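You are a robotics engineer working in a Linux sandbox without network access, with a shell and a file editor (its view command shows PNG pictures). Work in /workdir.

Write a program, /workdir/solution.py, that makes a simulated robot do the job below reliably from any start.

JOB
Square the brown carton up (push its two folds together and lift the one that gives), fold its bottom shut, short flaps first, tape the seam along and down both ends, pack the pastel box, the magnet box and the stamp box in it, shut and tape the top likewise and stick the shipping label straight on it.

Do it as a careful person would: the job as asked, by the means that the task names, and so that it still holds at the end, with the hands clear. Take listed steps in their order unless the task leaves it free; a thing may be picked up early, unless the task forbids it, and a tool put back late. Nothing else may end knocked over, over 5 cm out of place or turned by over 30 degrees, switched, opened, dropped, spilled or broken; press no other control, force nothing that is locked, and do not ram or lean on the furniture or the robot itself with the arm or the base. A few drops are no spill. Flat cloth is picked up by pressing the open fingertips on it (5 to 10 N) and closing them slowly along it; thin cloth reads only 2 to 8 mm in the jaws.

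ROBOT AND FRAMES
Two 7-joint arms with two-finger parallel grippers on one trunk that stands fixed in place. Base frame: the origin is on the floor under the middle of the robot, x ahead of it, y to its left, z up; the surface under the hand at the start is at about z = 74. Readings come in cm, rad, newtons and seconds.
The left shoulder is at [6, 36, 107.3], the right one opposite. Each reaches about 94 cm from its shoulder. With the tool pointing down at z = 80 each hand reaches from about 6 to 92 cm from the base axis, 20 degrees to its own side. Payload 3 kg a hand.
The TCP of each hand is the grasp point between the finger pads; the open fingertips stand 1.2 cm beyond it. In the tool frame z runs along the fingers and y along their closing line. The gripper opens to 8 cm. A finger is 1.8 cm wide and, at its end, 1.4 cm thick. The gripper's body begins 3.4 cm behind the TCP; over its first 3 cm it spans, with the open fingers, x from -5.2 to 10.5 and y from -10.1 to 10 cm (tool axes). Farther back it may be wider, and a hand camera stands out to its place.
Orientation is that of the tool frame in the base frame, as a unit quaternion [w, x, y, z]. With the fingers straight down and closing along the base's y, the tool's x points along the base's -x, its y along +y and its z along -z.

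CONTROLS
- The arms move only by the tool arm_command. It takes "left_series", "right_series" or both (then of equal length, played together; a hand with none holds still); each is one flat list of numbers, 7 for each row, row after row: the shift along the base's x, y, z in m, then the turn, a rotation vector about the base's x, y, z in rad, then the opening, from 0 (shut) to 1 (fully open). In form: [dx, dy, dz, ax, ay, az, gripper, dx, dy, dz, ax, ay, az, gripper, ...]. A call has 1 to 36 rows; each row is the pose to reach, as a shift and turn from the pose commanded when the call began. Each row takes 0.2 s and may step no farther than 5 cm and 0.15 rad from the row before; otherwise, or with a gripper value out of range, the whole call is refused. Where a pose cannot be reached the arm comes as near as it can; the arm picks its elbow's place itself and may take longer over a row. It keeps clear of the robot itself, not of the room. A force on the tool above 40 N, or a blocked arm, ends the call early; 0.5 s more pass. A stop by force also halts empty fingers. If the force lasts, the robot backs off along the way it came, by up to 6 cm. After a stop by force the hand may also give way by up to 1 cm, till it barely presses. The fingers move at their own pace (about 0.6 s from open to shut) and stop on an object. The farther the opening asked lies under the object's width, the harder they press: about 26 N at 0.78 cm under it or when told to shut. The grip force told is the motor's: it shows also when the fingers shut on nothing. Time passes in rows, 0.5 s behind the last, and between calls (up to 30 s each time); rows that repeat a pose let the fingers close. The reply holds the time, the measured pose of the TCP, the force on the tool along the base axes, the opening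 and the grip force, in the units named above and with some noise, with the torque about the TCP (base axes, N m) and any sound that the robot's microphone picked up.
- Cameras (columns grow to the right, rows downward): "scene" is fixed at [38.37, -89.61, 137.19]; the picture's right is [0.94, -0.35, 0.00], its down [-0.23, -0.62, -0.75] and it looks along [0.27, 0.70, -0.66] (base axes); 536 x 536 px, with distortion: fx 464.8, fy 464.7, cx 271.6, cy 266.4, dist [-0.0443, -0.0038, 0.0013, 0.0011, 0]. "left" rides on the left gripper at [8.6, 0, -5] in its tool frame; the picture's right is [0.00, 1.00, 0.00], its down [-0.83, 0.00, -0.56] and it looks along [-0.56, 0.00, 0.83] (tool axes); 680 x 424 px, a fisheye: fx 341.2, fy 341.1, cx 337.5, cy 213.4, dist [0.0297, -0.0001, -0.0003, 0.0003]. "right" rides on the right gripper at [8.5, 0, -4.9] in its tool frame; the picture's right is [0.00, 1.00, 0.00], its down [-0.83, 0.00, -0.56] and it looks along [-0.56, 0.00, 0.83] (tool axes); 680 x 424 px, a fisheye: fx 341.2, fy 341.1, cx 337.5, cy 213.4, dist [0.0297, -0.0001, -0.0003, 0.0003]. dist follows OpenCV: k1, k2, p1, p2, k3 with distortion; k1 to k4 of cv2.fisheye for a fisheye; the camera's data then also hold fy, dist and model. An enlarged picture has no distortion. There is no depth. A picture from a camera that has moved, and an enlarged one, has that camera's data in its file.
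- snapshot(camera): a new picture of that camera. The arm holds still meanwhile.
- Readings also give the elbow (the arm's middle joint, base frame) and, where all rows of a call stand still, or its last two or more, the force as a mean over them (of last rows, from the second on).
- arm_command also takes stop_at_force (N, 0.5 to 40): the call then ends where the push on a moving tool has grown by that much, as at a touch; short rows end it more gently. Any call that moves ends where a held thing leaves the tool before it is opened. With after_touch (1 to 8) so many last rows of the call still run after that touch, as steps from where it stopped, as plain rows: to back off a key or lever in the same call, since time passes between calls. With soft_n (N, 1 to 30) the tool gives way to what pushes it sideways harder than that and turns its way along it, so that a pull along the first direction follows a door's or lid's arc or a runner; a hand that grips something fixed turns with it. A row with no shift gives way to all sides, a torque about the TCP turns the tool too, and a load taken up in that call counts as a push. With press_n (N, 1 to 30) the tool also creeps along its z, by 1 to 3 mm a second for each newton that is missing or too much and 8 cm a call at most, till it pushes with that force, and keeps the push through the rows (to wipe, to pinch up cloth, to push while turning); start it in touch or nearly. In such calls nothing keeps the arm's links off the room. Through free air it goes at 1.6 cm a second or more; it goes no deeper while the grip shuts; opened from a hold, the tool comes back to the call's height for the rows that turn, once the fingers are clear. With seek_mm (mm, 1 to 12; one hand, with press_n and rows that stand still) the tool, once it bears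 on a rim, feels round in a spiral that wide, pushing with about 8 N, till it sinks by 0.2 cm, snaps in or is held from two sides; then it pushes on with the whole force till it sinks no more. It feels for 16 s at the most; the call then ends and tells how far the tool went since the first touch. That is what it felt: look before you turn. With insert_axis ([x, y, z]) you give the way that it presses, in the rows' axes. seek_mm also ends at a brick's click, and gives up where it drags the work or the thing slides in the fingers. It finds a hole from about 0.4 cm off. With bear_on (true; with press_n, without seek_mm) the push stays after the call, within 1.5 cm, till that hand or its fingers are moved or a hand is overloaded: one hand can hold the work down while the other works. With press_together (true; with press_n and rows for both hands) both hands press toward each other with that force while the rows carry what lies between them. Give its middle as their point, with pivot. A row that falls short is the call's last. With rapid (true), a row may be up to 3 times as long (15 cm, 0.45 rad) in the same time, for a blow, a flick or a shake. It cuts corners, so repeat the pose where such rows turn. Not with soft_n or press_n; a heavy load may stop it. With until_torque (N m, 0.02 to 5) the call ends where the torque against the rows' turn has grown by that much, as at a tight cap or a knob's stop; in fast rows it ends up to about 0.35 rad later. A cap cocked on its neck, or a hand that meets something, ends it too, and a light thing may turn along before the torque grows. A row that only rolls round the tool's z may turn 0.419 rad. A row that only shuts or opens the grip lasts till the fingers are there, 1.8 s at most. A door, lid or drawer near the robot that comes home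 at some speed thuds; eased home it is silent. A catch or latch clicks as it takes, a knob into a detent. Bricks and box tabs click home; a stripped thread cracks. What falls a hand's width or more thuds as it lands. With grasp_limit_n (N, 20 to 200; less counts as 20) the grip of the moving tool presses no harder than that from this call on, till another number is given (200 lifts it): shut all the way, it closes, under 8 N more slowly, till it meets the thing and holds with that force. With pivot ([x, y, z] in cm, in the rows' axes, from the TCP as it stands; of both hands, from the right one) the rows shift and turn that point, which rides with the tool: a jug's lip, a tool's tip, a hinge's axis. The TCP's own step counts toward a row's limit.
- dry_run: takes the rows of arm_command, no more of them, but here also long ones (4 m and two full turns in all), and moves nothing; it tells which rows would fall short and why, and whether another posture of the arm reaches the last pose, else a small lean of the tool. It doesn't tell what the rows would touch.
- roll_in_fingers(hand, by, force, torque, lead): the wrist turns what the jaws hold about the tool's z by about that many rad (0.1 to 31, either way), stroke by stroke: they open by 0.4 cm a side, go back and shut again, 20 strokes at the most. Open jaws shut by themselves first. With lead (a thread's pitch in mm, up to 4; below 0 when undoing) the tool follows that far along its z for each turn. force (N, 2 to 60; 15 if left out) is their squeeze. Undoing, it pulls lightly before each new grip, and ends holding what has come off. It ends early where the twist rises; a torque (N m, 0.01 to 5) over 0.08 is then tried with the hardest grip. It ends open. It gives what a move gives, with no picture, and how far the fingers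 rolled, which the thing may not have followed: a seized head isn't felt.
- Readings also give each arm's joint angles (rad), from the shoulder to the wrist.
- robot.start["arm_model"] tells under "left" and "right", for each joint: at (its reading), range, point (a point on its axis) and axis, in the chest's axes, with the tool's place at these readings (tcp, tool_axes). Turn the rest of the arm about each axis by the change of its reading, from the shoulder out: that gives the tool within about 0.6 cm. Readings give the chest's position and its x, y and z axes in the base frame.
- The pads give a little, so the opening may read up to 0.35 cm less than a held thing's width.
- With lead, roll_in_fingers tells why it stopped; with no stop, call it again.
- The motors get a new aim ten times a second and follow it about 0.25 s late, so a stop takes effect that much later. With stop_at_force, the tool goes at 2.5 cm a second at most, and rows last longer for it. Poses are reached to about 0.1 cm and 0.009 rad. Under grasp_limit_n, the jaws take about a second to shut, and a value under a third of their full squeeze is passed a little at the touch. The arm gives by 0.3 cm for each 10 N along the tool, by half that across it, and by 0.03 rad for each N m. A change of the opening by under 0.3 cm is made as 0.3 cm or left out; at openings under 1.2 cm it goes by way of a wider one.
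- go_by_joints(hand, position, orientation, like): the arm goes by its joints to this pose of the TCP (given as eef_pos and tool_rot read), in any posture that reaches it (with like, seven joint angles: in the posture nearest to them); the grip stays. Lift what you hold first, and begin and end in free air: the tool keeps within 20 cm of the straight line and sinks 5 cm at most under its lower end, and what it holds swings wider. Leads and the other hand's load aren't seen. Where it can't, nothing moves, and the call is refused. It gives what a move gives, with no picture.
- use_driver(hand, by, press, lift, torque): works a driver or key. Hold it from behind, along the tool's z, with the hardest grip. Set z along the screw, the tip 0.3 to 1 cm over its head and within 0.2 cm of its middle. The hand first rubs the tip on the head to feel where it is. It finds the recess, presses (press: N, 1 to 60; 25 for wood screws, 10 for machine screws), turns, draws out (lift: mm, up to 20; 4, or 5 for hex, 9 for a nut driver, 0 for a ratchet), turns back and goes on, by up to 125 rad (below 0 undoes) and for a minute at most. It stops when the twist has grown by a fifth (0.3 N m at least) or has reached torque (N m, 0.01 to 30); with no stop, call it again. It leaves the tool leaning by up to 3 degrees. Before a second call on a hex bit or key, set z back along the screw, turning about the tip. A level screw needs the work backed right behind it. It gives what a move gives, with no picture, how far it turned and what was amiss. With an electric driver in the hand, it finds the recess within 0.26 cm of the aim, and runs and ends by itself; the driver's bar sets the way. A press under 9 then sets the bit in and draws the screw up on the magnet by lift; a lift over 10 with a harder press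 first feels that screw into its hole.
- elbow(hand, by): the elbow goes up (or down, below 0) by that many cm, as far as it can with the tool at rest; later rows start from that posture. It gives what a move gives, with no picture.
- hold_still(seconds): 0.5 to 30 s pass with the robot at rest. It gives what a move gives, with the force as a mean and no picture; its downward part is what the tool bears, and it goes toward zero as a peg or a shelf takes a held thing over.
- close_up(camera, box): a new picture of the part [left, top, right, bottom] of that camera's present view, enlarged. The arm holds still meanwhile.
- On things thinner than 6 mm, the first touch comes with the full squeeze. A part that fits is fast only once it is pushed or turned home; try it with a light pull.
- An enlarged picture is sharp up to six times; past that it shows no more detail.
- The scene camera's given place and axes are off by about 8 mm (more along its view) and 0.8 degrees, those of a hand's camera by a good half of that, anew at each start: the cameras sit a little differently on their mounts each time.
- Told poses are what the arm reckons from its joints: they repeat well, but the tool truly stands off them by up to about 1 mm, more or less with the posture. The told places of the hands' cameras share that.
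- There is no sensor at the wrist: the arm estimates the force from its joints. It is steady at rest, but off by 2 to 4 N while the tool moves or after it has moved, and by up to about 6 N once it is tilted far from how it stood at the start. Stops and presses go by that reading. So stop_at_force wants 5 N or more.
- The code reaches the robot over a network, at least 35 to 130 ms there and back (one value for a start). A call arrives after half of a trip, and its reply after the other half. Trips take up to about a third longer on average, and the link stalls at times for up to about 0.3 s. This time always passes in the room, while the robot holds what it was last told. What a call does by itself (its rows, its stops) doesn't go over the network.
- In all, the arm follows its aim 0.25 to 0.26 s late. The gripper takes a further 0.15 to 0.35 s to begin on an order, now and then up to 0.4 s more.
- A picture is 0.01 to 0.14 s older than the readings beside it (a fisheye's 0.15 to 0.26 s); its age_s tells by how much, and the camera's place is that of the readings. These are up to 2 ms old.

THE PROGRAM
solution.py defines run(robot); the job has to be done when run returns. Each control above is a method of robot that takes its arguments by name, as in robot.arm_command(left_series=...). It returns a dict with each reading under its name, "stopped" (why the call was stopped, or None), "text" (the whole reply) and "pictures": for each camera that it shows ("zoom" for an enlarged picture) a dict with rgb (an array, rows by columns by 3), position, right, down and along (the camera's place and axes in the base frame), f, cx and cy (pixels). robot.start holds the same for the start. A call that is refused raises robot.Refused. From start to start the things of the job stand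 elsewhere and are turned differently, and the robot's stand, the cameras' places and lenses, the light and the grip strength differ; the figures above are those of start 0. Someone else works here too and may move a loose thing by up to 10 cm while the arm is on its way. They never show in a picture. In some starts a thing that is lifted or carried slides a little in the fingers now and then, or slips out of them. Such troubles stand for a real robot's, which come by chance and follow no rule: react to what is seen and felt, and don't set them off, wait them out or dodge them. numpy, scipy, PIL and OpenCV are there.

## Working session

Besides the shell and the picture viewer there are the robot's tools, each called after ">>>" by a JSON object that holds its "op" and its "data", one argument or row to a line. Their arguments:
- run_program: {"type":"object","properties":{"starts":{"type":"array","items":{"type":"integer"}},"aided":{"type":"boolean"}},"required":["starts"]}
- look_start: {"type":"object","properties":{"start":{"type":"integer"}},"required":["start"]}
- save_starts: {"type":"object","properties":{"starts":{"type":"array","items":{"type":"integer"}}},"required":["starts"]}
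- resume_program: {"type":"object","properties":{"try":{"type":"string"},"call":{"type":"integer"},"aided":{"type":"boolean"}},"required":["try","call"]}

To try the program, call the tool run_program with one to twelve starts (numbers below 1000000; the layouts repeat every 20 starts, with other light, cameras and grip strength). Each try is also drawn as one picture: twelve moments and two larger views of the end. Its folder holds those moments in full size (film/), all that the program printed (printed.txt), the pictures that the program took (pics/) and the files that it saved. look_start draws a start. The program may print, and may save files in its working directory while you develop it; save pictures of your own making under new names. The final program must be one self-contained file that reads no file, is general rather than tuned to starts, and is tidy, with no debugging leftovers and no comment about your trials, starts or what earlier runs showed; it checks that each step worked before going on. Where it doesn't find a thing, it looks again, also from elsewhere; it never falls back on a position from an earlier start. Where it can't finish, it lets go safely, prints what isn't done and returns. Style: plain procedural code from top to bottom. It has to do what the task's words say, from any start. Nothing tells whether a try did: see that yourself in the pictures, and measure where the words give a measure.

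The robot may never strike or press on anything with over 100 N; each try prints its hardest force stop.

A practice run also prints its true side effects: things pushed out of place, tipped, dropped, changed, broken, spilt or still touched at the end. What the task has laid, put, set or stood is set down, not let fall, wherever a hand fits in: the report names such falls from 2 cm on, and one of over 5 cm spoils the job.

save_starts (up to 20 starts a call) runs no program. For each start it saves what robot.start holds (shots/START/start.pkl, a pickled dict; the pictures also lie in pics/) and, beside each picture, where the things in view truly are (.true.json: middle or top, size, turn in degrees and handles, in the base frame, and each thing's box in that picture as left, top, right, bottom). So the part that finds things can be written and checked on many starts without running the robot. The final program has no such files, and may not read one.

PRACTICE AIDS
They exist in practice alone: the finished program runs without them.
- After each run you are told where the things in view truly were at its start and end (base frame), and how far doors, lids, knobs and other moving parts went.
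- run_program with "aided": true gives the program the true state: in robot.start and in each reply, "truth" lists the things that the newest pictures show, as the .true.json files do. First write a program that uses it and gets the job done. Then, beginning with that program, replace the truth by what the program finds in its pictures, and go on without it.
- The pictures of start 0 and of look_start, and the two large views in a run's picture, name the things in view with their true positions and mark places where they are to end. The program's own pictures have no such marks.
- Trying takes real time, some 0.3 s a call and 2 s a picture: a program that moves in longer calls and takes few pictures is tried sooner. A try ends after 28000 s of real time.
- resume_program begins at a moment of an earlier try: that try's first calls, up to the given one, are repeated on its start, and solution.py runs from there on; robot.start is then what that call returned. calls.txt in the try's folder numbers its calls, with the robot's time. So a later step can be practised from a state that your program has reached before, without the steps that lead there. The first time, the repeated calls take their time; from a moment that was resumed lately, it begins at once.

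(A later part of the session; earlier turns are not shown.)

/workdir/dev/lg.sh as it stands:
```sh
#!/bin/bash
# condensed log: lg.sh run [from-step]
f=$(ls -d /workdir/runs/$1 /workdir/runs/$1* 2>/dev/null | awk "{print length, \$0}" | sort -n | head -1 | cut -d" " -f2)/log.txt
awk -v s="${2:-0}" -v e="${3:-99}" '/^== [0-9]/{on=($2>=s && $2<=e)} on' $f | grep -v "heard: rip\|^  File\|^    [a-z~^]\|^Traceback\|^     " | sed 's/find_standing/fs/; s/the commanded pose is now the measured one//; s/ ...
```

```bash
cd /workdir; sed -n 1,156p src/f_steps.py; sed -n 262,470p src/f_steps.py
```

```text
# ---------------------------------------------------------------- steps that recur

HIGH = TABLE + 35           # a height at which the hands pass over everything
CARRYING = TABLE + 25       # and one at which a box or the tape gun does
ALL_ROUND = [down(yaw) @ rot(Y, lean) for yaw in range(0, 360, 45) for lean in (-20, 0, 20)]


def part(ways, first, last=None):
    return {hand: points[first:last] for hand, points in ways.items()}


def play(ways, doing, **options):
    need(move(ways, **options), 'a hand was stopped while ' + doing)


def overhead(hand, way, height=HIGH):
    """A way point raised to a height, and drawn toward the shoulder as far as the reach demands."""
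    p, R = V(*way[0][:2], max(way[0][2], height)), way[1]
    inward = unit((SHOULDER * V(1, dict(SIDES)[hand], 1) - p) * V(1, 1, 0))
    p = min((p + inward * d for d in range(0, 13, 2)), key=lambda q: max(posture(hand, q, R)[0], 2.5))
    return (p,) + tuple(way[1:])


def rise(*hands):
    low = {h: [raised(aim(h), 4), overhead(h, aim(h))] for h in hands if aim(h)[0][2] < HIGH - 4}
    if low:
        move(low)


def hover(ways, height=HIGH):
    """Brings the hands over their first way points, high above the work and well apart."""
    rise(*ways)
    first = {hand: points[0] for hand, points in ways.items()}
    across = (first['left'][0] - first['right'][0]) * V(1, 1, 0) if len(first) == 2 else Y * 99
    apart = unit(across) * max(0, 17 - np.linalg.norm(across) / 2)
    goal = {h: overhead(h, (first[h][0] + s * apart, *first[h][1:]), height) for h, s in SIDES if h in first}
    order = sorted(goal, key=lambda h: -np.linalg.norm(goal[h][0] - pos(HANDS[h == 'left'])))
    for last_try in (False, False, True):
        for hand, s in SIDES:
            if last_try and aim(hand)[0][2] > HIGH - 4:
                fly(hand, (V(40, s * 45, HIGH), down(0)))
        if all([fly(hand, goal[hand], first[hand], last_try) for hand in order]):
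            return
    raise Failed('the hands did not get over their work')


def approach(ways):
    """Brings the hands to their first way points from above; tells whether they got there untouched."""
    hover(ways)
    move({h: [overhead(h, points[0]), raised(points[0], 4)] for h, points in ways.items()})
    return move(part(ways, 0, 1), stop_at_force=12)


def carry(hand, p, R, height=CARRYING):
    """Takes what a hand holds over the work to above a pose, turning it the way round that the wrist allows."""
    start, held = aim(hand)
    q = posture(hand, *overhead(hand, (p, R), height))[1]
    roll = 0 if q is None else dict(SIDES)[hand] * np.degrees(q[6] - S['read'][hand + '_joint angles'][6])
    turn = roll + wrap(azimuth(R[:, 1]) - azimuth(held[:, 1]) - roll)
    steps = np.linspace(0, 1, 1 + int(max(abs(turn) / 20, np.linalg.norm((p - start)[:2]) / 6)))
    path = [(start + (p - start) * t * V(1, 1, 0), rot(Z, turn * t) @ held) for t in steps] + [(p, R)]
    if go(hand, overhead(hand, path[0], TABLE + 13), *[overhead(hand, way, height) for way in path], step=3, turn=7):
        return True
    if width(hand) < 1.5:
        return False
    rise(hand)
    return fly(hand, overhead(hand, (p, R)), (p, R)) and go(hand, overhead(hand, (p, R), height), step=3)


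def look_from_home():
    hover(home_ways(*S['carton'][:2]))
    return [snap(hand) for hand in HANDS]


def look_around(yaw, tilt, x, z):
    """A picture from each hand, over its own half of the table."""
    hover(pair(lambda s: [(V(x, s * 24 - 18, z), rot(Z, s * yaw) @ rot(Y, tilt) @ down(0), 8)]), z)
    return [snap(hand) for hand in HANDS]


def search(find, what, pictures=()):
    """Looks for a thing, from one further place after another until it is found."""
    found = find(pictures) if pictures else None
    for view in ((0, 20, 50, 118), (0, 25, 60, 114), (0, 10, 42, 114), (40, 15, 52, 114)):
        if found is None:
            pictures = list(pictures[-2:]) + look_around(*view)
            found = find(pictures)
    need(found is not None, what + ' was not found')
    return found


def look_at_carton(top, flaps, angle=None):
    """Books where the standing carton is; returns its frame, the angle of its walls and its flaps."""
    def find(pictures):
        q, fill = find_standing(pictures, S['carton'], top, flaps, angle)
        return q if fill > 0.45 else None

    S['pictures'] = look_from_home()
    q = search(find, 'the standing carton', S['pictures'])
    S['carton'] = q[:3]
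    return site(*q[:3]), q[3], q[4:]


def press_to(hand, newtons):
    for _ in range(4):
        missing = newtons - force(hand)[2]
        if missing > 3:
            shift(hand, -Z * min(0.4, missing * 0.025))


def drag_path(start, goal, burden_at):
    """A curve between two places on the table that keeps a thing clear of the others."""
    def path(bow):
        return [start + (goal - start) * t + V(*bow, 0) * 4 * t * (1 - t) for t in np.linspace(0, 1, 9)]
    return path(climb(lambda bow: -sum(burden_at(site(*q)) for q in path(bow)) - 0.05 * bow @ bow, (0, 0), V(3, 3), 3)[0])


def drag(path, blocks, height, grips, opening, newtons, hands=HANDS):
    """Presses the fingertips on a thing and takes it along a path; grips are rotations in the thing's frame."""
    def way(place, up):
        return tips_at(site(*place), Z * (height + up), R, opening)

    choices = []
    for hand in hands:
        for R in grips:
            choices.append((burden({hand: [way(place, 0) for place in path[::4]]}, blocks, 1.2), hand, R))
    _, hand, R = min(choices, key=lambda choice: choice[0])
    if approach({hand: [way(path[0], 0.8)]}):
        go(hand, way(path[0], -0.1), step=0.3)
        press_to(hand, newtons + 1)
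        up = to_base(aim(hand), Z * TIP)[2] - TABLE - height
        go(hand, *[way(place, up) for place in path[1:]], step=1.2, turn=4)
    shift(hand, Z * 6)


def slide_carton(burden_at, yaw, top, flaps, walls):
    """Slides the carton between both hands to where the next step is easy, and returns its frame."""
    B = site(*S['carton'])
    for _ in range(3):
        path = [site(*place) for place in best_slide(burden_at, S['carton'], yaw, walls)]
        if approach(pair(lambda s: [wall_way(B, s, *walls, 1.8)])):
            move(pair(lambda s: [wall_way(B, s, *walls, -0.3)]), step=0.6)
            if move(pair(lambda s: [wall_way(A, s, *walls, -0.3) for A in path[1:]]), step=1.2, turn=5):
                B = path[-1]
        S['carton'] = V(*(pos('left') + pos('right'))[:2] / 2, azimuth(pos('left') - pos('right')) - 90)
        move(pair(lambda s: [wall_way(site(*S['carton']), s, walls[0] + up, walls[1], 2.5) for up in (0, 8)]))
        B, _, flaps = look_at_carton(top, flaps)
        if burden_at(B) < burden_at(path[-1]) + 3 and abs(wrap(S['carton'][2] - plan_of(path[-1])[2])) < 8:
            return B, flaps
    raise Failed('the carton could not be slid to its place')


# ---------------------------------------------------------------- the job

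def hold_shut(B, top, flaps):
    """Shuts the long flaps with both hands and leaves the left one holding them down."""
    ways = shut_long_ways(B, top, np.clip(min(flaps[:2]), -5, 40))
    approach(ways)
    play(part(ways, 1), 'shutting the long flaps', step=1.5)
    press_to('right', 14)
    go('left', flap_way((to_base(B, X * 4.5), B[1]), 1, (7.67, top - 0.2), 45, 5, gap=3), hold_way(B, top, 3, 10))
    go('left', hold_way(B, top, 2.5, 4.5), hold_way(B, top, 0.8, 2), hold_way(B, top, 0, 0.6), step=1.2)
    go('left', hold_way(B, top, 0, -0.3), step=0.5)
    press_to('left', 22)
    go('right', raised(aim('right'), 3), (aim('right')[0] + B[1] @ V(0, -10, 14),))


def check_gun():
    if width('right') < 1.5:
        raise Slipped('the tape gun slipped out of the fingers')


def tip_gun(place, blocks):
    """Tips a tape gun that stands on its edge onto its side plate."""
    G, side = site(*place[:3]), place[3] / 2
    ways = min(({'right': [tips_at(G, V(HUB[0], y * side, 9), down(yaw), 1) for y in (-7, 3.5)]} for yaw in range(0, 360, 45)),
               key=lambda ways: burden(ways, blocks, 1.2))
    if approach(ways):
        move(part(ways, 1), step=0.6, stop_at_force=15)


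def take_gun(top):
    """Takes the tape gun by its handle and lifts it over its resting place; first lays it flat and clear if need be."""
    blocks = obstacles('gun') + [(site(*S['carton']), (*-HALF, 0), (*HALF, top + 3))]
    for attempt in range(8):
        hover({'right': [way_in(site(*S['gun'][:3]), X * (-10 - 3 * (attempt % 3)), down(0), 5)]})
        place = find_gun([snap('right')])
        if place is None:
            continue
        S['gun'], G = place, lying_gun(*place)
        if abs(place[3]) > 1:
            tip_gun(place, blocks)
            continue
        way = gun_way(G, 5) if place[3] > 0 else turning_way(*place, 5)
        back = V(*(S['gun rest'] - place)[:2], 0)
        if np.linalg.norm(back) > 4 and burden({'right': [way]}, blocks, 1.5) > 1.5:
            back *= min(1, 12 / np.linalg.norm(back))
            hub = to_base(G, HUB)
            drag([V(*hub[:2], place[2]) + back * t for t in np.linspace(0, 1, 9)], blocks, hub[2] - TABLE, ALL_ROUND, 3.5, 9, ['right'])
            S['gun'] = place + V(*back, 0)
            continue
        go('right', raised(way, 12))
        if go('right', way, step=0.5, stop_at_force=8):
            grip('right', 0)
            if abs(width('right') - 2.15) < 0.4:
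                shift('right', Z * 3, step=0.7)
                p, R, _ = gun_way(site(*S['gun rest']))
                carry('right', p, R if place[3] > 0 else down(90), CARRYING if np.linalg.norm(back) < 15 else HIGH)
                return check_gun()
        grip('right', 5)
    raise Failed('the tape gun could not be taken')


def turn_gun():
    """Lets the gun hang from the left hand, which turns it about, and takes it back from its other face."""
    def right(back, opening=0):
        return way_in(air, V(0, -back, 49), sideways(-1, 90), opening)

    def left(up, yaw, opening=0):
        return way_in(air, V(0, 0.3, 56.4 + up), down(yaw), opening)

    air, level = site(45, -6, -45), (V(54, -42, HIGH + 8), down(70))
    hover({'left': [left(6, 90, 5)]})
    go('right', level, right(8), right(0), step=3, turn=6)
    check_gun()
    go('left', left(0, 90, 5), step=2)
    grip('left', 0)
    if width('left') > 1.5:
        grip('right', 5)
        go('right', right(11, 5))
        go('left', left(0, 0), left(0, -90))
        go('right', right(0, 5), step=2)
        grip('right', 0)
    grip('left', 5)
    shift('left', Z * 6)
    go('right', right(8), level, step=3, turn=6)
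    check_gun()
    carry('right', *turning_way(*S['gun rest'])[:2])


def return_gun():
    way = gun_way(site(*S['gun rest'])) if S['gun'][3] > 0 else turning_way(*S['gun rest'])
    go('right', raised(way, 22), raised(way, 2), step=3, turn=6)
    check_gun()
    go('right', raised(way, -0.6), step=0.5, stop_at_force=6)
    grip('right', 5)
    shift('right', Z * 10)
    S['gun'] = S['gun rest']


def roll(B, top, *stages, push=0.0, lead=0.0, step=0.8, turn=3.5):
    """Leads the roller through stages of its way; returns the moment on the hand, which a push toward +x raises.

    With a lead, the hand is turned that much ahead of the gun, which gives in a weak grip and pries the jaws apart.
    """
    ways = [gun_way(gun_frame(B, top, *stage, push)) for stage in stages]
    go('right', *[(p, rot(B[1][:, 1], lead) @ R) for p, R, _ in ways], step=step, turn=turn)
    check_gun()
    return -V(*S['read']['right_wrist_torque']) @ B[1][:, 1]


def tape_far_wall(B, top, free, firmness):
    """Presses the tape's end on, rolls it up the wall and feels over the edge; returns the roller's height there."""
    handle, lead = width('right'), 0.0
    for up, more in ((-5.3, 3.5), (-5.3, 3.5), (-5.3, 1), (-4.5, 1), (-3.5, 1), (-2.3, 1), (-0.8, 0)):
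        if roll(B, top, (11.7, up, 5), lead=lead) - free < 1.05 * firmness:
            lead += more * firmness if width('right') > handle + 0.03 else 0.6
    roll(B, top, (11.7, -0.4, 5), (11.6, 0.6, 5), (11.2, 1, 5))
    for up in np.arange(1.4, 3.5, 0.4):
        if roll(B, top, (10.8, up, 5)) - free < 0.5:
            break
    return up


def tape_seam(B, top, weight, push):
    """Rolls along the seam with an even force, the left hand making way; returns the push that this needs."""
    for x in (10.8, 9, 4, -4, -10.5):
        for _ in range(4):
            roll(B, top, (x, 1, 5), push=push)
            missing = 12 - (force('right')[2] - weight)
            if abs(missing) < 4:
                break
            push = np.clip(push + np.clip(missing * 0.025, -0.3, 0.3), -2.5, 1)
        if x == 4:
            go('left', hold_way(B, top, 0, 4), steady_way(B, top, 5), steady_way(B, top, 0.7), step=2)
            go('left', steady_way(B, top, -0.4), step=0.5)
            press_to('left', 25)
    return push


def tape_near_wall(B, top, free, push, firmness):
    """Swings the gun round the edge, presses the roller against the wall, rolls down it and cuts the tape off."""
    free = max(free - 0.35, roll(B, top, *TAPE_ROUND, push=push))
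    handle = width('right')
    for x in np.arange(-13.25, -11.1, 0.25):
        if free - roll(B, top, (x, -0.6, 58), push=push) > 0.6 * firmness or width('right') > handle + 0.14 * firmness:
            break
    roll(B, top, (x + 0.3, -5.2, 58), *TAPE_CUT[:2], push=push)
    roll(B, top, *TAPE_CUT[2:], push=push, step=2, turn=7)


def run_tape(B, top, firmness):
    """Tapes up the far end wall, along the seam and down the near end wall."""
    first = gun_way(gun_frame(B, top, *TAPE_NEAR[0]))
    go('right', (first[0] - B[1][:, 1] * 12, first[1]), step=2.5, turn=6)
    free = roll(B, top, *TAPE_NEAR, step=2.5, turn=6)
    weight = force('right')[2]
    push = tape_seam(B, top, weight, 1.3 - tape_far_wall(B, top, free, firmness))
    tape_near_wall(B, top, free, push, firmness)
    shift('left', B[1] @ V(0, 8, 14))


def taped(B, top):
    """Whether the tape shows all along the seam and down both ends."""
    if not tape_shows(S['pictures'], B, [(x, 0, top) for x in np.arange(-9.5, 9.6, 1.9)]):
        return False
    hover(end_ways(B, top))
    move(end_ways(B, top))
    return all([tape_shows([snap(hand)], B, [(s * HALF[0], 0, top - d) for d in (1, 2, 3, 3.8)]) for hand, s in SIDES])


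def fetch_gun(top):
    """Finds the tape gun where it has fallen and lays it back in its place, the right way up."""
    for _ in range(5):
        grip('right', 5)
        S['gun'] = search(find_gun, 'the tape gun')
        if np.all(np.abs(S['gun'] - S['gun rest']) < (2, 2, 10, 1)):
            return
        hover({'left': [(V(40, 50, HIGH), down(0), 8)]})
        try:
            take_gun(top)
            if S['gun'][3] < 0:
                turn_gun()
            return_gun()
        except Slipped:
            pass
    raise Failed('the tape gun could not be laid back')


def seal(top, walls):
    """Shuts the long flaps and tapes them, anew if the tape gun slips or the tape leaves a gap."""
    B, S['flaps'] = slide_carton(lambda B: taping_burden(B, top), 18, top, S['flaps'], walls)
    firmness = 1.0
    for _ in range(5):
        hold_shut(B, top, S['flaps'])
        laid = False
        try:
            take_gun(top)
            run_tape(B, top, firmness)
            laid, firmness = True, firmness + 0.2
            return_gun()
        except Slipped:
            fetch_gun(top)
        B, _, S['flaps'] = look_at_carton(top, SHUT)
        if laid and np.mean(S['flaps'][:2]) > 66 and taped(B, top):
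            return
    raise Failed('the seam could not be taped')


def tape_bottom():
    seal(BOTTOM_UP, BOTTOM_WALLS)
```

```bash
cd /workdir; dev/lg.sh 088_start102 5 5 | cut -c1-170 | head -90
```

```text
== 5 tape_bottom at call 131 t=222
  #131 best_slide: [62,-23,14]
  #148 fs: [61.4,-22.9,14.8][90,2,-1,90,90] fill 0.98 err [-0.2,-0,0.9] b:1,1,95,96 t:0,0,?,? th89,
  #169 find_gun: red ta [67.8,-55.5,9.9,1]
  #223 fs: [65.2,-21.7,19.9][90,85,62,81,83] fill 0.96 err [0.1,-0,0] b:90,90,95,96 t:2,-0,?,? th88,
  #223 tape_shows: True
   #228 arm_co L[78.1,1.2,109]F[-1,0,1]w8.0R[51.5,-39.5,108.9]F[0,1,0]w8 left hand OOR: row 1 (row 1: the arm is stretched; short by 1.6 cm and 0 rad)
  #230 tape_shows: True
  #232 tape_shows: False
  #254 find_gun: red ta [67.9,-55.6,10,1]
   #261 arm_co R[77.9,-17,118.7]F[-2,-2,-6]w2.2 right hand OOR: row 9 (row 9: the arm is stretched; short by 1.9 cm and 0 rad)
   #267 SLID red tape g [-4.4,1.7,1.3]>[-4.4,2.1,1.2] yaw 15 tilt 89
   #270 SLID red tape g [-4.4,2.1,1.2]>[-4.6,1.7,1.3] yaw 14 tilt 90
  #308 fs: [69.3,-20.6,26][90,98,80,90,90] fill 0.97 err [0.3,0.1,-0] b:90,90,95,96 t:0,?,?,-0 th88,
  #308 tape_shows: True
   #312 arm_co L[79.5,3.8,109]F[2,1,0]w8.0R[57.4,-39.7,108.8]F[0,0,0]w8 left hand OOR: row 1 (row 1: the arm is stretched; short by 1.9 cm and 0 rad)
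  #314 tape_shows: True
  #316 tape_shows: False
  #338 find_gun: red ta [68.1,-55.5,9.6,1]
   #344 arm_co R[73.1,-41,110.3]F[-2,0,-6]w2.2 right hand OOR: row 12 (row 12: the arm is stretched; short by 2.2 cm and 0.105 rad)
   #345 arm_co R[73,-39.8,110.6]F[-1,0,-7]w2.2 right hand OOR: row 1 (row 1: the arm is stretched; short by 1.3 cm and 0.035 rad)
   #346 arm_co R[73.1,-39.1,110.4]F[-1,0,-6]w2.2 right hand OOR: row 2 (row 2: the arm is stretched; short by 0.9 cm and 0.017 rad)
   #347 arm_co R[73.1,-38.2,110.1]F[-1,0,-7]w2.2 right hand OOR: row 2 (row 2: the arm is stretched; short by 0.8 cm and 0.017 rad)
   #348 arm_co R[73.3,-37.2,109.9]F[0,0,-6]w2.2 right hand OOR: row 2 (row 2: the arm is stretched; short by 0.6 cm and 0.017 rad)
   #349 arm_co R[73.5,-36.6,109.8]F[-1,0,-6]w2.2 right hand OOR: row 2 (row 2: the arm is stretched; short by 0.8 cm and 0.017 rad)
   #350 arm_co R[73.5,-35.8,109.5]F[0,-1,-7]w2.2 right hand OOR: row 2 (row 2: the arm is stretched; short by 0.8 cm and 0.017 rad)
   #351 arm_co R[73.6,-35,109.3]F[-2,0,-6]w2.2 right hand OOR: row 2 (row 2: the arm is stretched; short by 0.9 cm and 0.017 rad)
   #352 arm_co R[73.6,-34.7,109.3]F[-1,-1,-6]w2.2 right hand OOR: row 1 (row 1: the arm is stretched; short by 0.4 cm and 0.017 rad)
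   #353 arm_co R[73.7,-33.9,109.2]F[-2,-1,-6]w2.2 right hand OOR: row 2 (row 2: the arm is stretched; short by 0.9 cm and 0.017 rad)
   #354 arm_co R[73.7,-33.2,109.3]F[-2,-1,-6]w2.2 right hand OOR: row 2 (row 2: the arm is stretched; short by 0.9 cm and 0.017 rad)
   #355 arm_co R[73.8,-32.4,109.2]F[-2,0,-7]w2.2 right hand OOR: row 2 (row 2: the arm is stretched; short by 0.9 cm and 0.017 rad)
   #356 arm_co R[74,-31.7,109.2]F[-2,0,-6]w2.2 right hand OOR: row 2 (row 2: the arm is stretched; short by 0.9 cm and 0.017 rad)
   #357 arm_co R[74,-30.9,109.2]F[-2,0,-7]w2.2 right hand OOR: row 2 (row 2: the arm is stretched; short by 0.9 cm and 0.017 rad)
   #358 arm_co R[74.1,-30.1,109.2]F[-3,-1,-4]w2.2 right hand OOR: row 2 (row 2: the arm is stretched; short by 0.9 cm and 0.017 rad)
   #359 arm_co R[74.4,-28.6,109.4]F[-3,0,-6]w2.2 right hand OOR: row 3 (row 3: the arm is stretched; short by 0.9 cm and 0.017 rad)
   #360 arm_co R[74.6,-27.8,109.4]F[-2,-1,-6]w2.2 right hand OOR: row 2 (row 2: the arm is stretched; short by 0.8 cm and 0.017 rad)
   #361 arm_co R[74.7,-27,109.4]F[-1,0,-6]w2.2 right hand OOR: row 2 (row 2: the arm is stretched; short by 0.8 cm and 0.017 rad)
   #362 arm_co R[74.8,-26.4,109.4]F[-2,-1,-7]w2.2 right hand OOR: row 2 (row 2: the arm is stretched; short by 0.8 cm and 0.017 rad)
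   #363 SLID red tape g [-4.5,1.7,1.2]>[-4.8,1.7,-0.9] yaw -54 tilt 64
   #394 SLID red tape g [-4.8,1.7,-0.9]>[-4.8,1.7,-0] yaw 10 tilt 16
   #395 SLID red tape g [-4.8,1.7,-0]>[-4.8,1.7,0.8] yaw 10 tilt 6
   #396 SLID red tape g [-4.8,1.7,0.8]>[-4.4,1.7,1.2] yaw 10 tilt 0
  #406 fs: [70.7,-21,33.1][90,85,109,90,90] fill 0.95 err [0,0,-0.1] b:90,90,95,96 t:-0,?,?,-0 th88,
  #406 tape_shows: True
  #412 tape_shows: True
  #414 tape_shows: False
   #432 arm_co R[79.2,-26,101.7]F[-1,0,-2]w8 right hand OOR: row 4 (row 4: the arm is stretched; short by 3 cm and 0 rad)
   #433 arm_co R[79.1,-26.1,102.7]F[0,0,-2]w8 right hand OOR: row 1 (row 1: the arm is stretched; short by 3 cm and 0 rad)
  #437 find_gun: red ta [67.6,-55.5,10.1,1]
   #443 arm_co R[73.3,-42.3,109.1]F[-1,0,-6]w2.2 right hand OOR: row 10 (row 10: the arm is stretched; short by 1.7 cm and 0.07 rad)
   #444 arm_co R[73.2,-41.9,109.2]F[-2,0,-6]w2.2 right hand OOR: row 1 (row 1: the arm is stretched; short by 2.1 cm and 0.07 rad)
   #445 arm_co R[73.3,-41.7,109.2]F[-1,-1,-5]w2.2 right hand OOR: row 1 (row 1: the arm is stretched; short by 0.5 cm and 0.017 rad)
   #446 arm_co R[73.3,-41.3,109.1]F[-1,0,-7]w2.2 right hand OOR: row 1 (row 1: the arm is stretched; short by 0.4 cm and 0.017 rad)
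   #447 arm_co R[73.3,-41,109.1]F[-3,-1,-5]w2.2 right hand OOR: row 1 (row 1: the arm is stretched; short by 0.5 cm and 0.017 rad)
   #448 arm_co R[73.3,-40.8,109]F[-1,0,-7]w2.2 right hand OOR: row 1 (row 1: the arm is stretched; short by 0.5 cm and 0.017 rad)
   #449 arm_co R[73.2,-40.4,108.9]F[-2,1,-6]w2.2 right hand OOR: row 1 (row 1: the arm is stretched; short by 0.5 cm and 0.017 rad)
   #450 arm_co R[73.3,-40.1,108.8]F[-2,0,-6]w2.2 right hand OOR: row 1 (row 1: the arm is stretched; short by 0.5 cm and 0.017 rad)
   #451 arm_co R[73.2,-39.9,108.7]F[-2,0,-6]w2.2 right hand OOR: row 1 (row 1: the arm is stretched; short by 0.6 cm and 0.017 rad)
   #452 arm_co R[73.2,-39.9,108.7]F[-2,0,-6]w2.2 right hand OOR: row 1 (row 1: the arm is stretched; short by 0.8 cm and 0.017 rad)
   #453 arm_co R[73.3,-39.6,108.7]F[-2,0,-7]w2.2 right hand OOR: row 1 (row 1: the arm is stretched; short by 0.6 cm and 0.017 rad)
   #454 arm_co R[73.2,-39.4,108.8]F[-1,0,-6]w2.2 right hand OOR: row 1 (row 1: the arm is stretched; short by 0.6 cm and 0.017 rad)
   #455 arm_co R[73.2,-39.1,108.8]F[-2,0,-6]w2.2 right hand OOR: row 1 (row 1: the arm is stretched; short by 0.5 cm and 0.017 rad)
   #456 arm_co R[73.2,-38.9,108.8]F[-1,0,-6]w2.2 right hand OOR: row 1 (row 1: the arm is stretched; short by 0.6 cm and 0.017 rad)
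   #457 arm_co R[73.2,-38.7,108.7]F[-2,0,-6]w2.2 right hand OOR: row 1 (row 1: the arm is stretched; short by 0.5 cm and 0.017 rad)
   #458 arm_co R[73.2,-38.4,108.6]F[-1,0,-6]w2.2 right hand OOR: row 1 (row 1: the arm is stretched; short by 0.6 cm and 0.017 rad)
   #459 arm_co R[73.2,-38.1,108.7]F[-1,1,-6]w2.2 right hand OOR: row 1 (row 1: the arm is stretched; short by 0.5 cm and 0.017 rad)
   #460 arm_co R[73.2,-37.2,108.7]F[-2,-1,-6]w2.2 right hand OOR: row 2 (row 2: the arm is stretched; short by 0.8 cm and 0.035 rad)
   #461 arm_co R[73.2,-36.8,108.7]F[-2,0,-6]w2.2 right hand OOR: row 1 (row 1: the arm is stretched; short by 0.4 cm and 0.017 rad)
   #462 arm_co R[73.1,-36,108.7]F[-3,0,-6]w2.2 right hand OOR: row 2 (row 2: the arm is stretched; short by 0.8 cm and 0.035 rad)
   #463 arm_co R[73,-35.3,108.7]F[-1,0,-6]w2.2 right hand OOR: row 2 (row 2: the arm is stretched; short by 0.8 cm and 0.035 rad)
   #464 arm_co R[73,-34.5,108.6]F[-2,-1,-5]w2.2 right hand OOR: row 2 (row 2: the arm is stretched; short by 0.8 cm and 0.035 rad)
   #465 arm_co R[72.9,-33.7,108.6]F[0,-1,-6]w2.2 right hand OOR: row 2 (row 2: the arm is stretched; short by 0.8 cm and 0.035 rad)
   #472 SLID red tape g [-4.5,1.8,1.3]>[-4.8,1.7,-0.7] yaw -46 tilt 66
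   #490 SLID red tape g [-4.8,1.7,-0.7]>[-4.7,1.7,-1.1] yaw -25 tilt 63
   #493 SLID red tape g [-4.7,1.7,-1.1]>[-4.9,1.7,-0.2] yaw 10 tilt 18
   #494 SLID red tape g [-4.9,1.7,-0.2]>[-4.8,1.7,0.8] yaw 10 tilt 6
   #495 SLID red tape g [-4.8,1.7,0.8]>[-4.4,1.7,1.1] yaw 10 tilt 0
  #505 fs: [71.5,-21.6,32.6][90,100,110,90,90] fill 0.94 err [0.2,-0.2,-1.4] b:90,90,95,96 t:5,?,?,-0 th88,
  #505 tape_shows: True
   #508 arm_co L[79.8,3.5,109]F[1,-1,0]w8.0R[62.1,-42,108.8]F[0,0,-1]w8 left hand OOR: row 1 (row 1: the arm is stretched; short by 0.9 cm and 0 rad)
  #510 tape_shows: True
  #512 tape_shows: False
   #517 arm_co L[72.1,-14.2,108.1]F[0,0,0]w8.0R[77.7,-24.3,108.3]F[-1,0,-2]w8 right hand OOR: row 4 (row 4: the arm is stretched; short by 0.9 cm and 0 rad)
   #531 arm_co R[79.6,-26,100.6]F[-1,1,0]w8 right hand OOR: row 3 (row 3: the arm is stretched; short by 0.6 cm and 0 rad)
   #532 arm_co R[79.4,-26,101.6]F[-2,0,-1]w8 right hand OOR: row 1 (row 1: the arm is stretched; short by 3.1 cm and 0 rad)
  #536 find_gun: red ta [67.8,-55.5,10.2,1]
   #542 arm_co R[73.5,-43,109]F[-1,0,-5]w2.2 right hand OOR: row 10 (row 10: the arm is stretched; short by 2.2 cm and 0.087 rad)
   #543 arm_co R[73.6,-42.6,109.1]F[0,0,-5]w2.2 right hand OOR: row 1 (row 1: the arm is stretched; short by 2.2 cm and 0.07 rad)
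   #544 arm_co R[73.5,-42.4,108.9]F[-2,0,-6]w2.2 right hand OOR: row 1 (row 1: the arm is stretched; short by 0.5 cm and 0.017 rad)
   #545 arm_co R[73.4,-42.2,108.8]F[-1,1,-6]w2.2 right hand OOR: row 1 (row 1: the arm is stretched; short by 0.6 cm and 0.017 rad)
```

```bash
cd /workdir; awk '/^== 5/{on=1} on' runs/088_start102/log.txt | sed -n 1,75p | sed 's/\.0\b//g' | cut -c1-185
```

```text
== 5 tape_bottom at call 131 t=222
  #131 best_slide: [62,-23,14]
  #148 find_standing: [61.4,-22.9,14.8][90,2,-1,90,90] fill 0.98 err [-0.2,-0,0.9] b:1,1,95,96 t:0,0,?,? th89,
  #169 find_gun: red ta [67.8,-55.5,9.9,1]
      175 roller[5.1,-11.9,8] sw-5 F[-3,-2,-7] M-0.07 g33 w2.20 FL[-1,-0,18] gun[-4.5,1.8,1.3] wall[0.7,7.1]0
      176 roller[14.7,0.1,-5.3] sw-5 F[-2,0,-6] M-0.12 g33 w2.20 FL[1,2,18] gun[-4.5,1.8,1.2] wall[0.7,7.1]0
      177 roller[12.6,-0,-5.3] sw-7 F[4,-1,-7] M-1.23 g34 w2.23 FL[1,2,18] gun[-4.5,1.8,1.3] wall[0.7,7.1]0
      178 roller[12.6,0.1,-5.3] sw-7 F[4,-1,-7] M-1.20 g33 w2.23 FL[0,2,18] gun[-4.5,1.8,1.3] wall[0.7,7.1]0
      179 roller[12.6,0,-5.3] sw-7 F[4,-1,-6] M-1.20 g33 w2.23 FL[0,2,18] gun[-4.5,1.8,1.3] wall[0.7,7.1]0
      180 roller[12.5,-0,-4.5] sw-7 F[4,-1,-7] M-1.03 g32 w2.23 FL[1,2,18] gun[-4.5,1.8,1.3] wall[0.7,7.1]0 heard: rip
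      181 roller[12.5,-0.1,-3.5] sw-7 F[4,-1,-7] M-1.08 g33 w2.23 FL[0,2,18] gun[-4.5,1.9,1.3] wall[0.7,7.1]0
      182 roller[12.2,-0.1,-2.2] sw-6 F[4,-0,-8] M-1.12 g33 w2.26 FL[-0,2,18] gun[-4.5,2,1.3] wall[0.6,7.2]0
      183 roller[11.9,-0,-0.7] sw-5 F[4,-0,-6] M-1.30 g33 w2.29 FL[0,2,18] gun[-4.5,2,1.3] wall[0.6,7.2]0 heard: rip
      184 roller[11.5,-0,1] sw-6 F[1,-0,-4] M-0.43 g33 w2.26 FL[0,2,18] gun[-4.6,1.9,1.3] wall[0.6,7.2]0
      185 roller[10.8,0.1,1.4] sw-5 F[-2,-1,-4] M-0.22 g33 w2.20 FL[1,1,17] gun[-4.5,1.8,1.3] wall[0.6,7.2]0 heard: rip
      186 roller[10.8,0.1,1.4] sw-5 F[-2,-1,0] M-0.07 g34 w2.20 FL[1,1,18] gun[-4.6,1.8,1.3] wall[0.6,7.2]0
      187 roller[10.8,0,1.4] sw-5 F[-1,-2,4] M-0.07 g33 w2.20 FL[1,1,18] gun[-4.6,1.8,1.3] wall[0.7,7.1]0
      188 roller[9.2,0.1,1.4] sw-5 F[-1,1,5] M-0.13 g33 w2.20 FL[1,1,18] gun[-4.5,1.8,1.3] wall[0.6,7.2]0 heard: rip
      189 roller[4.2,0.1,1.4] sw-5 F[-2,-1,5] M-0.22 g33 w2.20 FL[1,1,17] gun[-4.6,1.8,1.3] wall[0.6,7.2]0 heard: rip, rip
      196 roller[-3.8,0.2,1.4] sw-5 F[-1,-0,5] M-0.17 g33 w2.20 FL[1,-1,22] gun[-4.6,1.7,1.3] wall[0.7,7.4]0 heard: rip, rip
      197 roller[-10.3,0.1,1.4] sw-5 F[-1,-1,7] M-0.03 g33 w2.20 FL[1,-1,23] gun[-4.6,1.7,1.3] wall[0.7,7.4]0 heard: rip, rip
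      198 roller[-13.5,-0.1,-0.6] sw-58 F[-1,-1,-7] M0.18 g32 w2.20 FL[1,-1,23] gun[-4.6,1.7,1.3] wall[0.7,7.5]0
      199 roller[-13.2,-0,-0.6] sw-58 F[-2,-1,-6] M0.16 g33 w2.20 FL[1,-1,22] gun[-4.6,1.7,1.3] wall[0.7,7.5]0
      200 roller[-13,-0,-0.7] sw-58 F[-2,-1,-6] M0.05 g32 w2.20 FL[1,-1,22] gun[-4.6,1.7,1.3] wall[0.7,7.5]0
      201 roller[-12.7,-0,-0.6] sw-58 F[-2,-1,-8] M0.04 g32 w2.20 FL[1,-1,22] gun[-4.7,1.7,1.3] wall[0.7,7.5]0
      202 roller[-12.5,-0.1,-0.7] sw-58 F[-3,-0,-6] M0.10 g33 w2.20 FL[1,-0,22] gun[-4.6,1.7,1.3] wall[0.7,7.5]0
      203 roller[-12.4,-0,-0.7] sw-58 F[-5,-1,-6] M0.30 g33 w2.20 FL[1,-0,22] gun[-4.6,1.7,1.3] wall[0.7,7.5]0
      204 roller[-12.4,-0.1,-0.7] sw-57 F[-12,1,-1] M0.50 g33 w2.20 FL[1,-0,22] gun[-4.6,1.7,1.3] wall[0.7,7.5]0 heard: rip
      205 roller[-12,-0.2,-0.7] sw-57 F[-10,-1,-3] M0.42 g33 w2.20 FL[1,-0,22] gun[-4.6,1.8,1.3] wall[0.9,7.4]1
      206 roller[-11.9,-0.3,-0.7] sw-57 F[-12,0,-2] M0.53 g33 w2.20 FL[1,0,22] gun[-4.6,1.7,1.3] wall[0.9,7.4]1
      207 roller[-11.6,-0.3,-0.7] sw-57 F[-13,-0,-0] M0.55 g33 w2.20 FL[1,0,22] gun[-4.6,1.7,1.3] wall[1.1,7.5]1
      208 roller[-13.5,-0,-5.2] sw-22 F[-3,-0,-6] M0.07 g33 w2.23 FL[-0,0,22] gun[-4.6,1.6,1.1] wall[3.5,8.2]5
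      209 roller[-18,-0.1,12] sw-22 F[-4,-1,-7] M-0.09 g33 w2.23 FL[-1,1,22] gun[-4.7,1.6,1.2] wall[3.5,8.2]5 heard: snap
  #223 find_standing: [65.2,-21.7,19.9][90,85,62,81,83] fill 0.96 err [0.1,-0,0] b:90,90,95,96 t:2,-0,?,? th88,
  #223 tape_shows: True
   #228 arm_co L[78.1,1.2,109]F[-1,0,1]w8.0R[51.5,-39.5,108.9]F[0,1,0]w8 left hand OOR: row 1 (row 1: the arm is stretched; short by 1.6 cm and 0 rad)
  #230 tape_shows: True
  #232 tape_shows: False
  #254 find_gun: red ta [67.9,-55.6,10,1]
      260 roller[5.2,-12.1,8.1] sw-6 F[-1,0,-6] M0.04 g33 w2.20 FL[-1,2,20] gun[-4.4,1.8,1.3] wall[0.2,7.4]0
      261 roller[12,0.2,7.9] sw-5 F[-2,-1,-6] M-0.03 g34 w2.20 FL[1,3,19] gun[-4.4,1.7,1.2] wall[0.3,7.5]0
   #261 arm_co R[77.9,-17,118.7]F[-2,-2,-6]w2.2 right hand OOR: row 9 (row 9: the arm is stretched; short by 1.9 cm and 0 rad)
      262 roller[12.4,-0.3,-5.3] sw-7 F[3,1,-5] M-1.09 g33 w2.20 FL[0,1,19] gun[-4.4,1.8,1.3] wall[0.3,7.5]0 heard: rip, rip
      263 roller[12.1,-0.3,-5.2] sw-6 F[4,0,-6] M-1.16 g33 w2.23 FL[-0,1,20] gun[-4.4,1.9,1.2] wall[0.3,7.5]0
      264 roller[12.1,-0.2,-5.3] sw-5 F[3,-1,-5] M-1.20 g33 w2.23 FL[1,2,19] gun[-4.4,1.8,1.3] wall[0.3,7.5]0
      265 roller[11.8,-0.3,-4.5] sw-5 F[3,-1,-7] M-1.19 g33 w2.26 FL[-0,1,19] gun[-4.4,2,1.2] wall[0.3,7.5]0
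      266 roller[11.4,-0.2,-3.5] sw-4 F[3,-0,-7] M-1.20 g33 w2.29 FL[-0,1,19] gun[-4.4,2,1.2] wall[0.3,7.5]0 heard: rip
   #267 SLID red tape g [-4.4,1.7,1.3]>[-4.4,2.1,1.2] yaw 15 tilt 89
      267 roller[11.1,-0.3,-2.2] sw-3 F[4,-1,-6] M-1.14 g33 w2.32 FL[-0,1,20] gun[-4.4,2.1,1.2] wall[0.3,7.5]0
      268 roller[10.8,-0.3,-0.7] sw-2 F[4,-0,-8] M-1.17 g33 w2.35 FL[-0,1,20] gun[-4.4,2.1,1.2] wall[0.3,7.5]0 heard: rip
      269 roller[11.3,-0.1,1] sw-5 F[0,0,-5] M-0.37 g32 w2.23 FL[0,1,19] gun[-4.5,1.9,1.2] wall[0.3,7.5]0
   #270 SLID red tape g [-4.4,2.1,1.2]>[-4.6,1.7,1.3] yaw 14 tilt 90
      270 roller[10.6,-0.1,1.4] sw-4 F[-2,-1,-7] M-0.02 g33 w2.20 FL[0,2,19] gun[-4.6,1.7,1.3] wall[0.3,7.5]0
      271 roller[10.6,-0.1,1.4] sw-5 F[-2,-1,-2] M-0.00 g33 w2.20 FL[0,1,19] gun[-4.6,1.8,1.3] wall[0.3,7.5]0 heard: rip
      272 roller[10.7,-0.1,1.4] sw-5 F[-2,-0,3] M0.02 g33 w2.20 FL[1,1,19] gun[-4.6,1.7,1.3] wall[0.3,7.5]0
      273 roller[8.9,0,1.4] sw-5 F[-0,-0,4] M-0.06 g32 w2.20 FL[1,1,19] gun[-4.6,1.7,1.3] wall[0.3,7.5]0 heard: rip
      274 roller[4,-0,1.3] sw-5 F[-2,0,4] M0.05 g33 w2.20 FL[1,1,18] gun[-4.6,1.7,1.3] wall[0.3,7.5]0 heard: rip
      281 roller[-4.1,0,1.3] sw-5 F[0,0,5] M-0.10 g33 w2.20 FL[0,-0,22] gun[-4.6,1.7,1.2] wall[0.2,7.6]0 heard: rip, rip
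      282 roller[-10.7,-0.1,1.3] sw-4 F[-2,1,5] M-0.15 g33 w2.20 FL[0,-0,22] gun[-4.6,1.7,1.3] wall[0.2,7.6]0 heard: rip, rip
      283 roller[-13.5,-0.2,-0.7] sw-58 F[-3,-0,-6] M0.15 g33 w2.20 FL[0,1,22] gun[-4.6,1.8,1.2] wall[0.2,7.6]0
      284 roller[-13.3,-0.1,-0.7] sw-58 F[-4,0,-6] M0.18 g33 w2.20 FL[0,1,22] gun[-4.6,1.7,1.2] wall[0.2,7.6]0
      285 roller[-13,-0,-0.7] sw-58 F[-3,1,-7] M0.14 g33 w2.20 FL[0,1,22] gun[-4.6,1.8,1.2] wall[0.2,7.6]0
      286 roller[-12.8,-0.1,-0.7] sw-57 F[-3,0,-7] M0.36 g34 w2.20 FL[0,1,22] gun[-4.6,1.8,1.2] wall[0.2,7.6]0
      287 roller[-12.8,-0.1,-0.8] sw-57 F[-10,-0,-2] M0.49 g33 w2.20 FL[0,1,21] gun[-4.6,1.8,1.2] wall[0.2,7.6]0 heard: rip
      288 roller[-12.6,-0.2,-0.7] sw-57 F[-11,-0,-2] M0.66 g33 w2.20 FL[0,1,21] gun[-4.6,1.7,1.3] wall[0.3,7.6]1
      289 roller[-12.4,-0.2,-0.7] sw-57 F[-12,-2,-1] M0.56 g33 w2.20 FL[0,1,21] gun[-4.6,1.7,1.3] wall[0.4,7.6]1
      290 roller[-12.1,-0.1,-0.7] sw-57 F[-12,-2,-1] M0.51 g33 w2.20 FL[-0,1,21] gun[-4.6,1.7,1.2] wall[0.6,7.8]1
      291 roller[-11.9,-0.1,-0.7] sw-57 F[-12,-2,-1] M0.45 g33 w2.20 FL[-0,1,21] gun[-4.6,1.7,1.3] wall[0.8,7.9]2
      292 roller[-11.6,-0.1,-0.7] sw-57 F[-15,-2,0] M0.53 g33 w2.20 FL[-1,1,21] gun[-4.7,1.7,1.2] wall[1,8]2
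      293 roller[-13.5,0,-5.3] sw-22 F[-2,-0,-7] M-0.00 g33 w2.20 FL[0,0,22] gun[-4.7,1.7,1.3] wall[3.3,8.7]6
      294 roller[-18,-0,12] sw-22 F[-2,0,-8] M-0.09 g33 w2.20 FL[0,0,22] gun[-4.6,1.7,1.3] wall[3.3,8.7]6 heard: snap
  #308 find_standing: [69.3,-20.6,26][90,98,80,90,90] fill 0.97 err [0.3,0.1,-0] b:90,90,95,96 t:0,?,?,-0 th88,
  #308 tape_shows: True
   #312 arm_co L[79.5,3.8,109]F[2,1,0]w8.0R[57.4,-39.7,108.8]F[0,0,0]w8 left hand OOR: row 1 (row 1: the arm is stretched; short by 1.9 cm and 0 rad)
  #314 tape_shows: True
```

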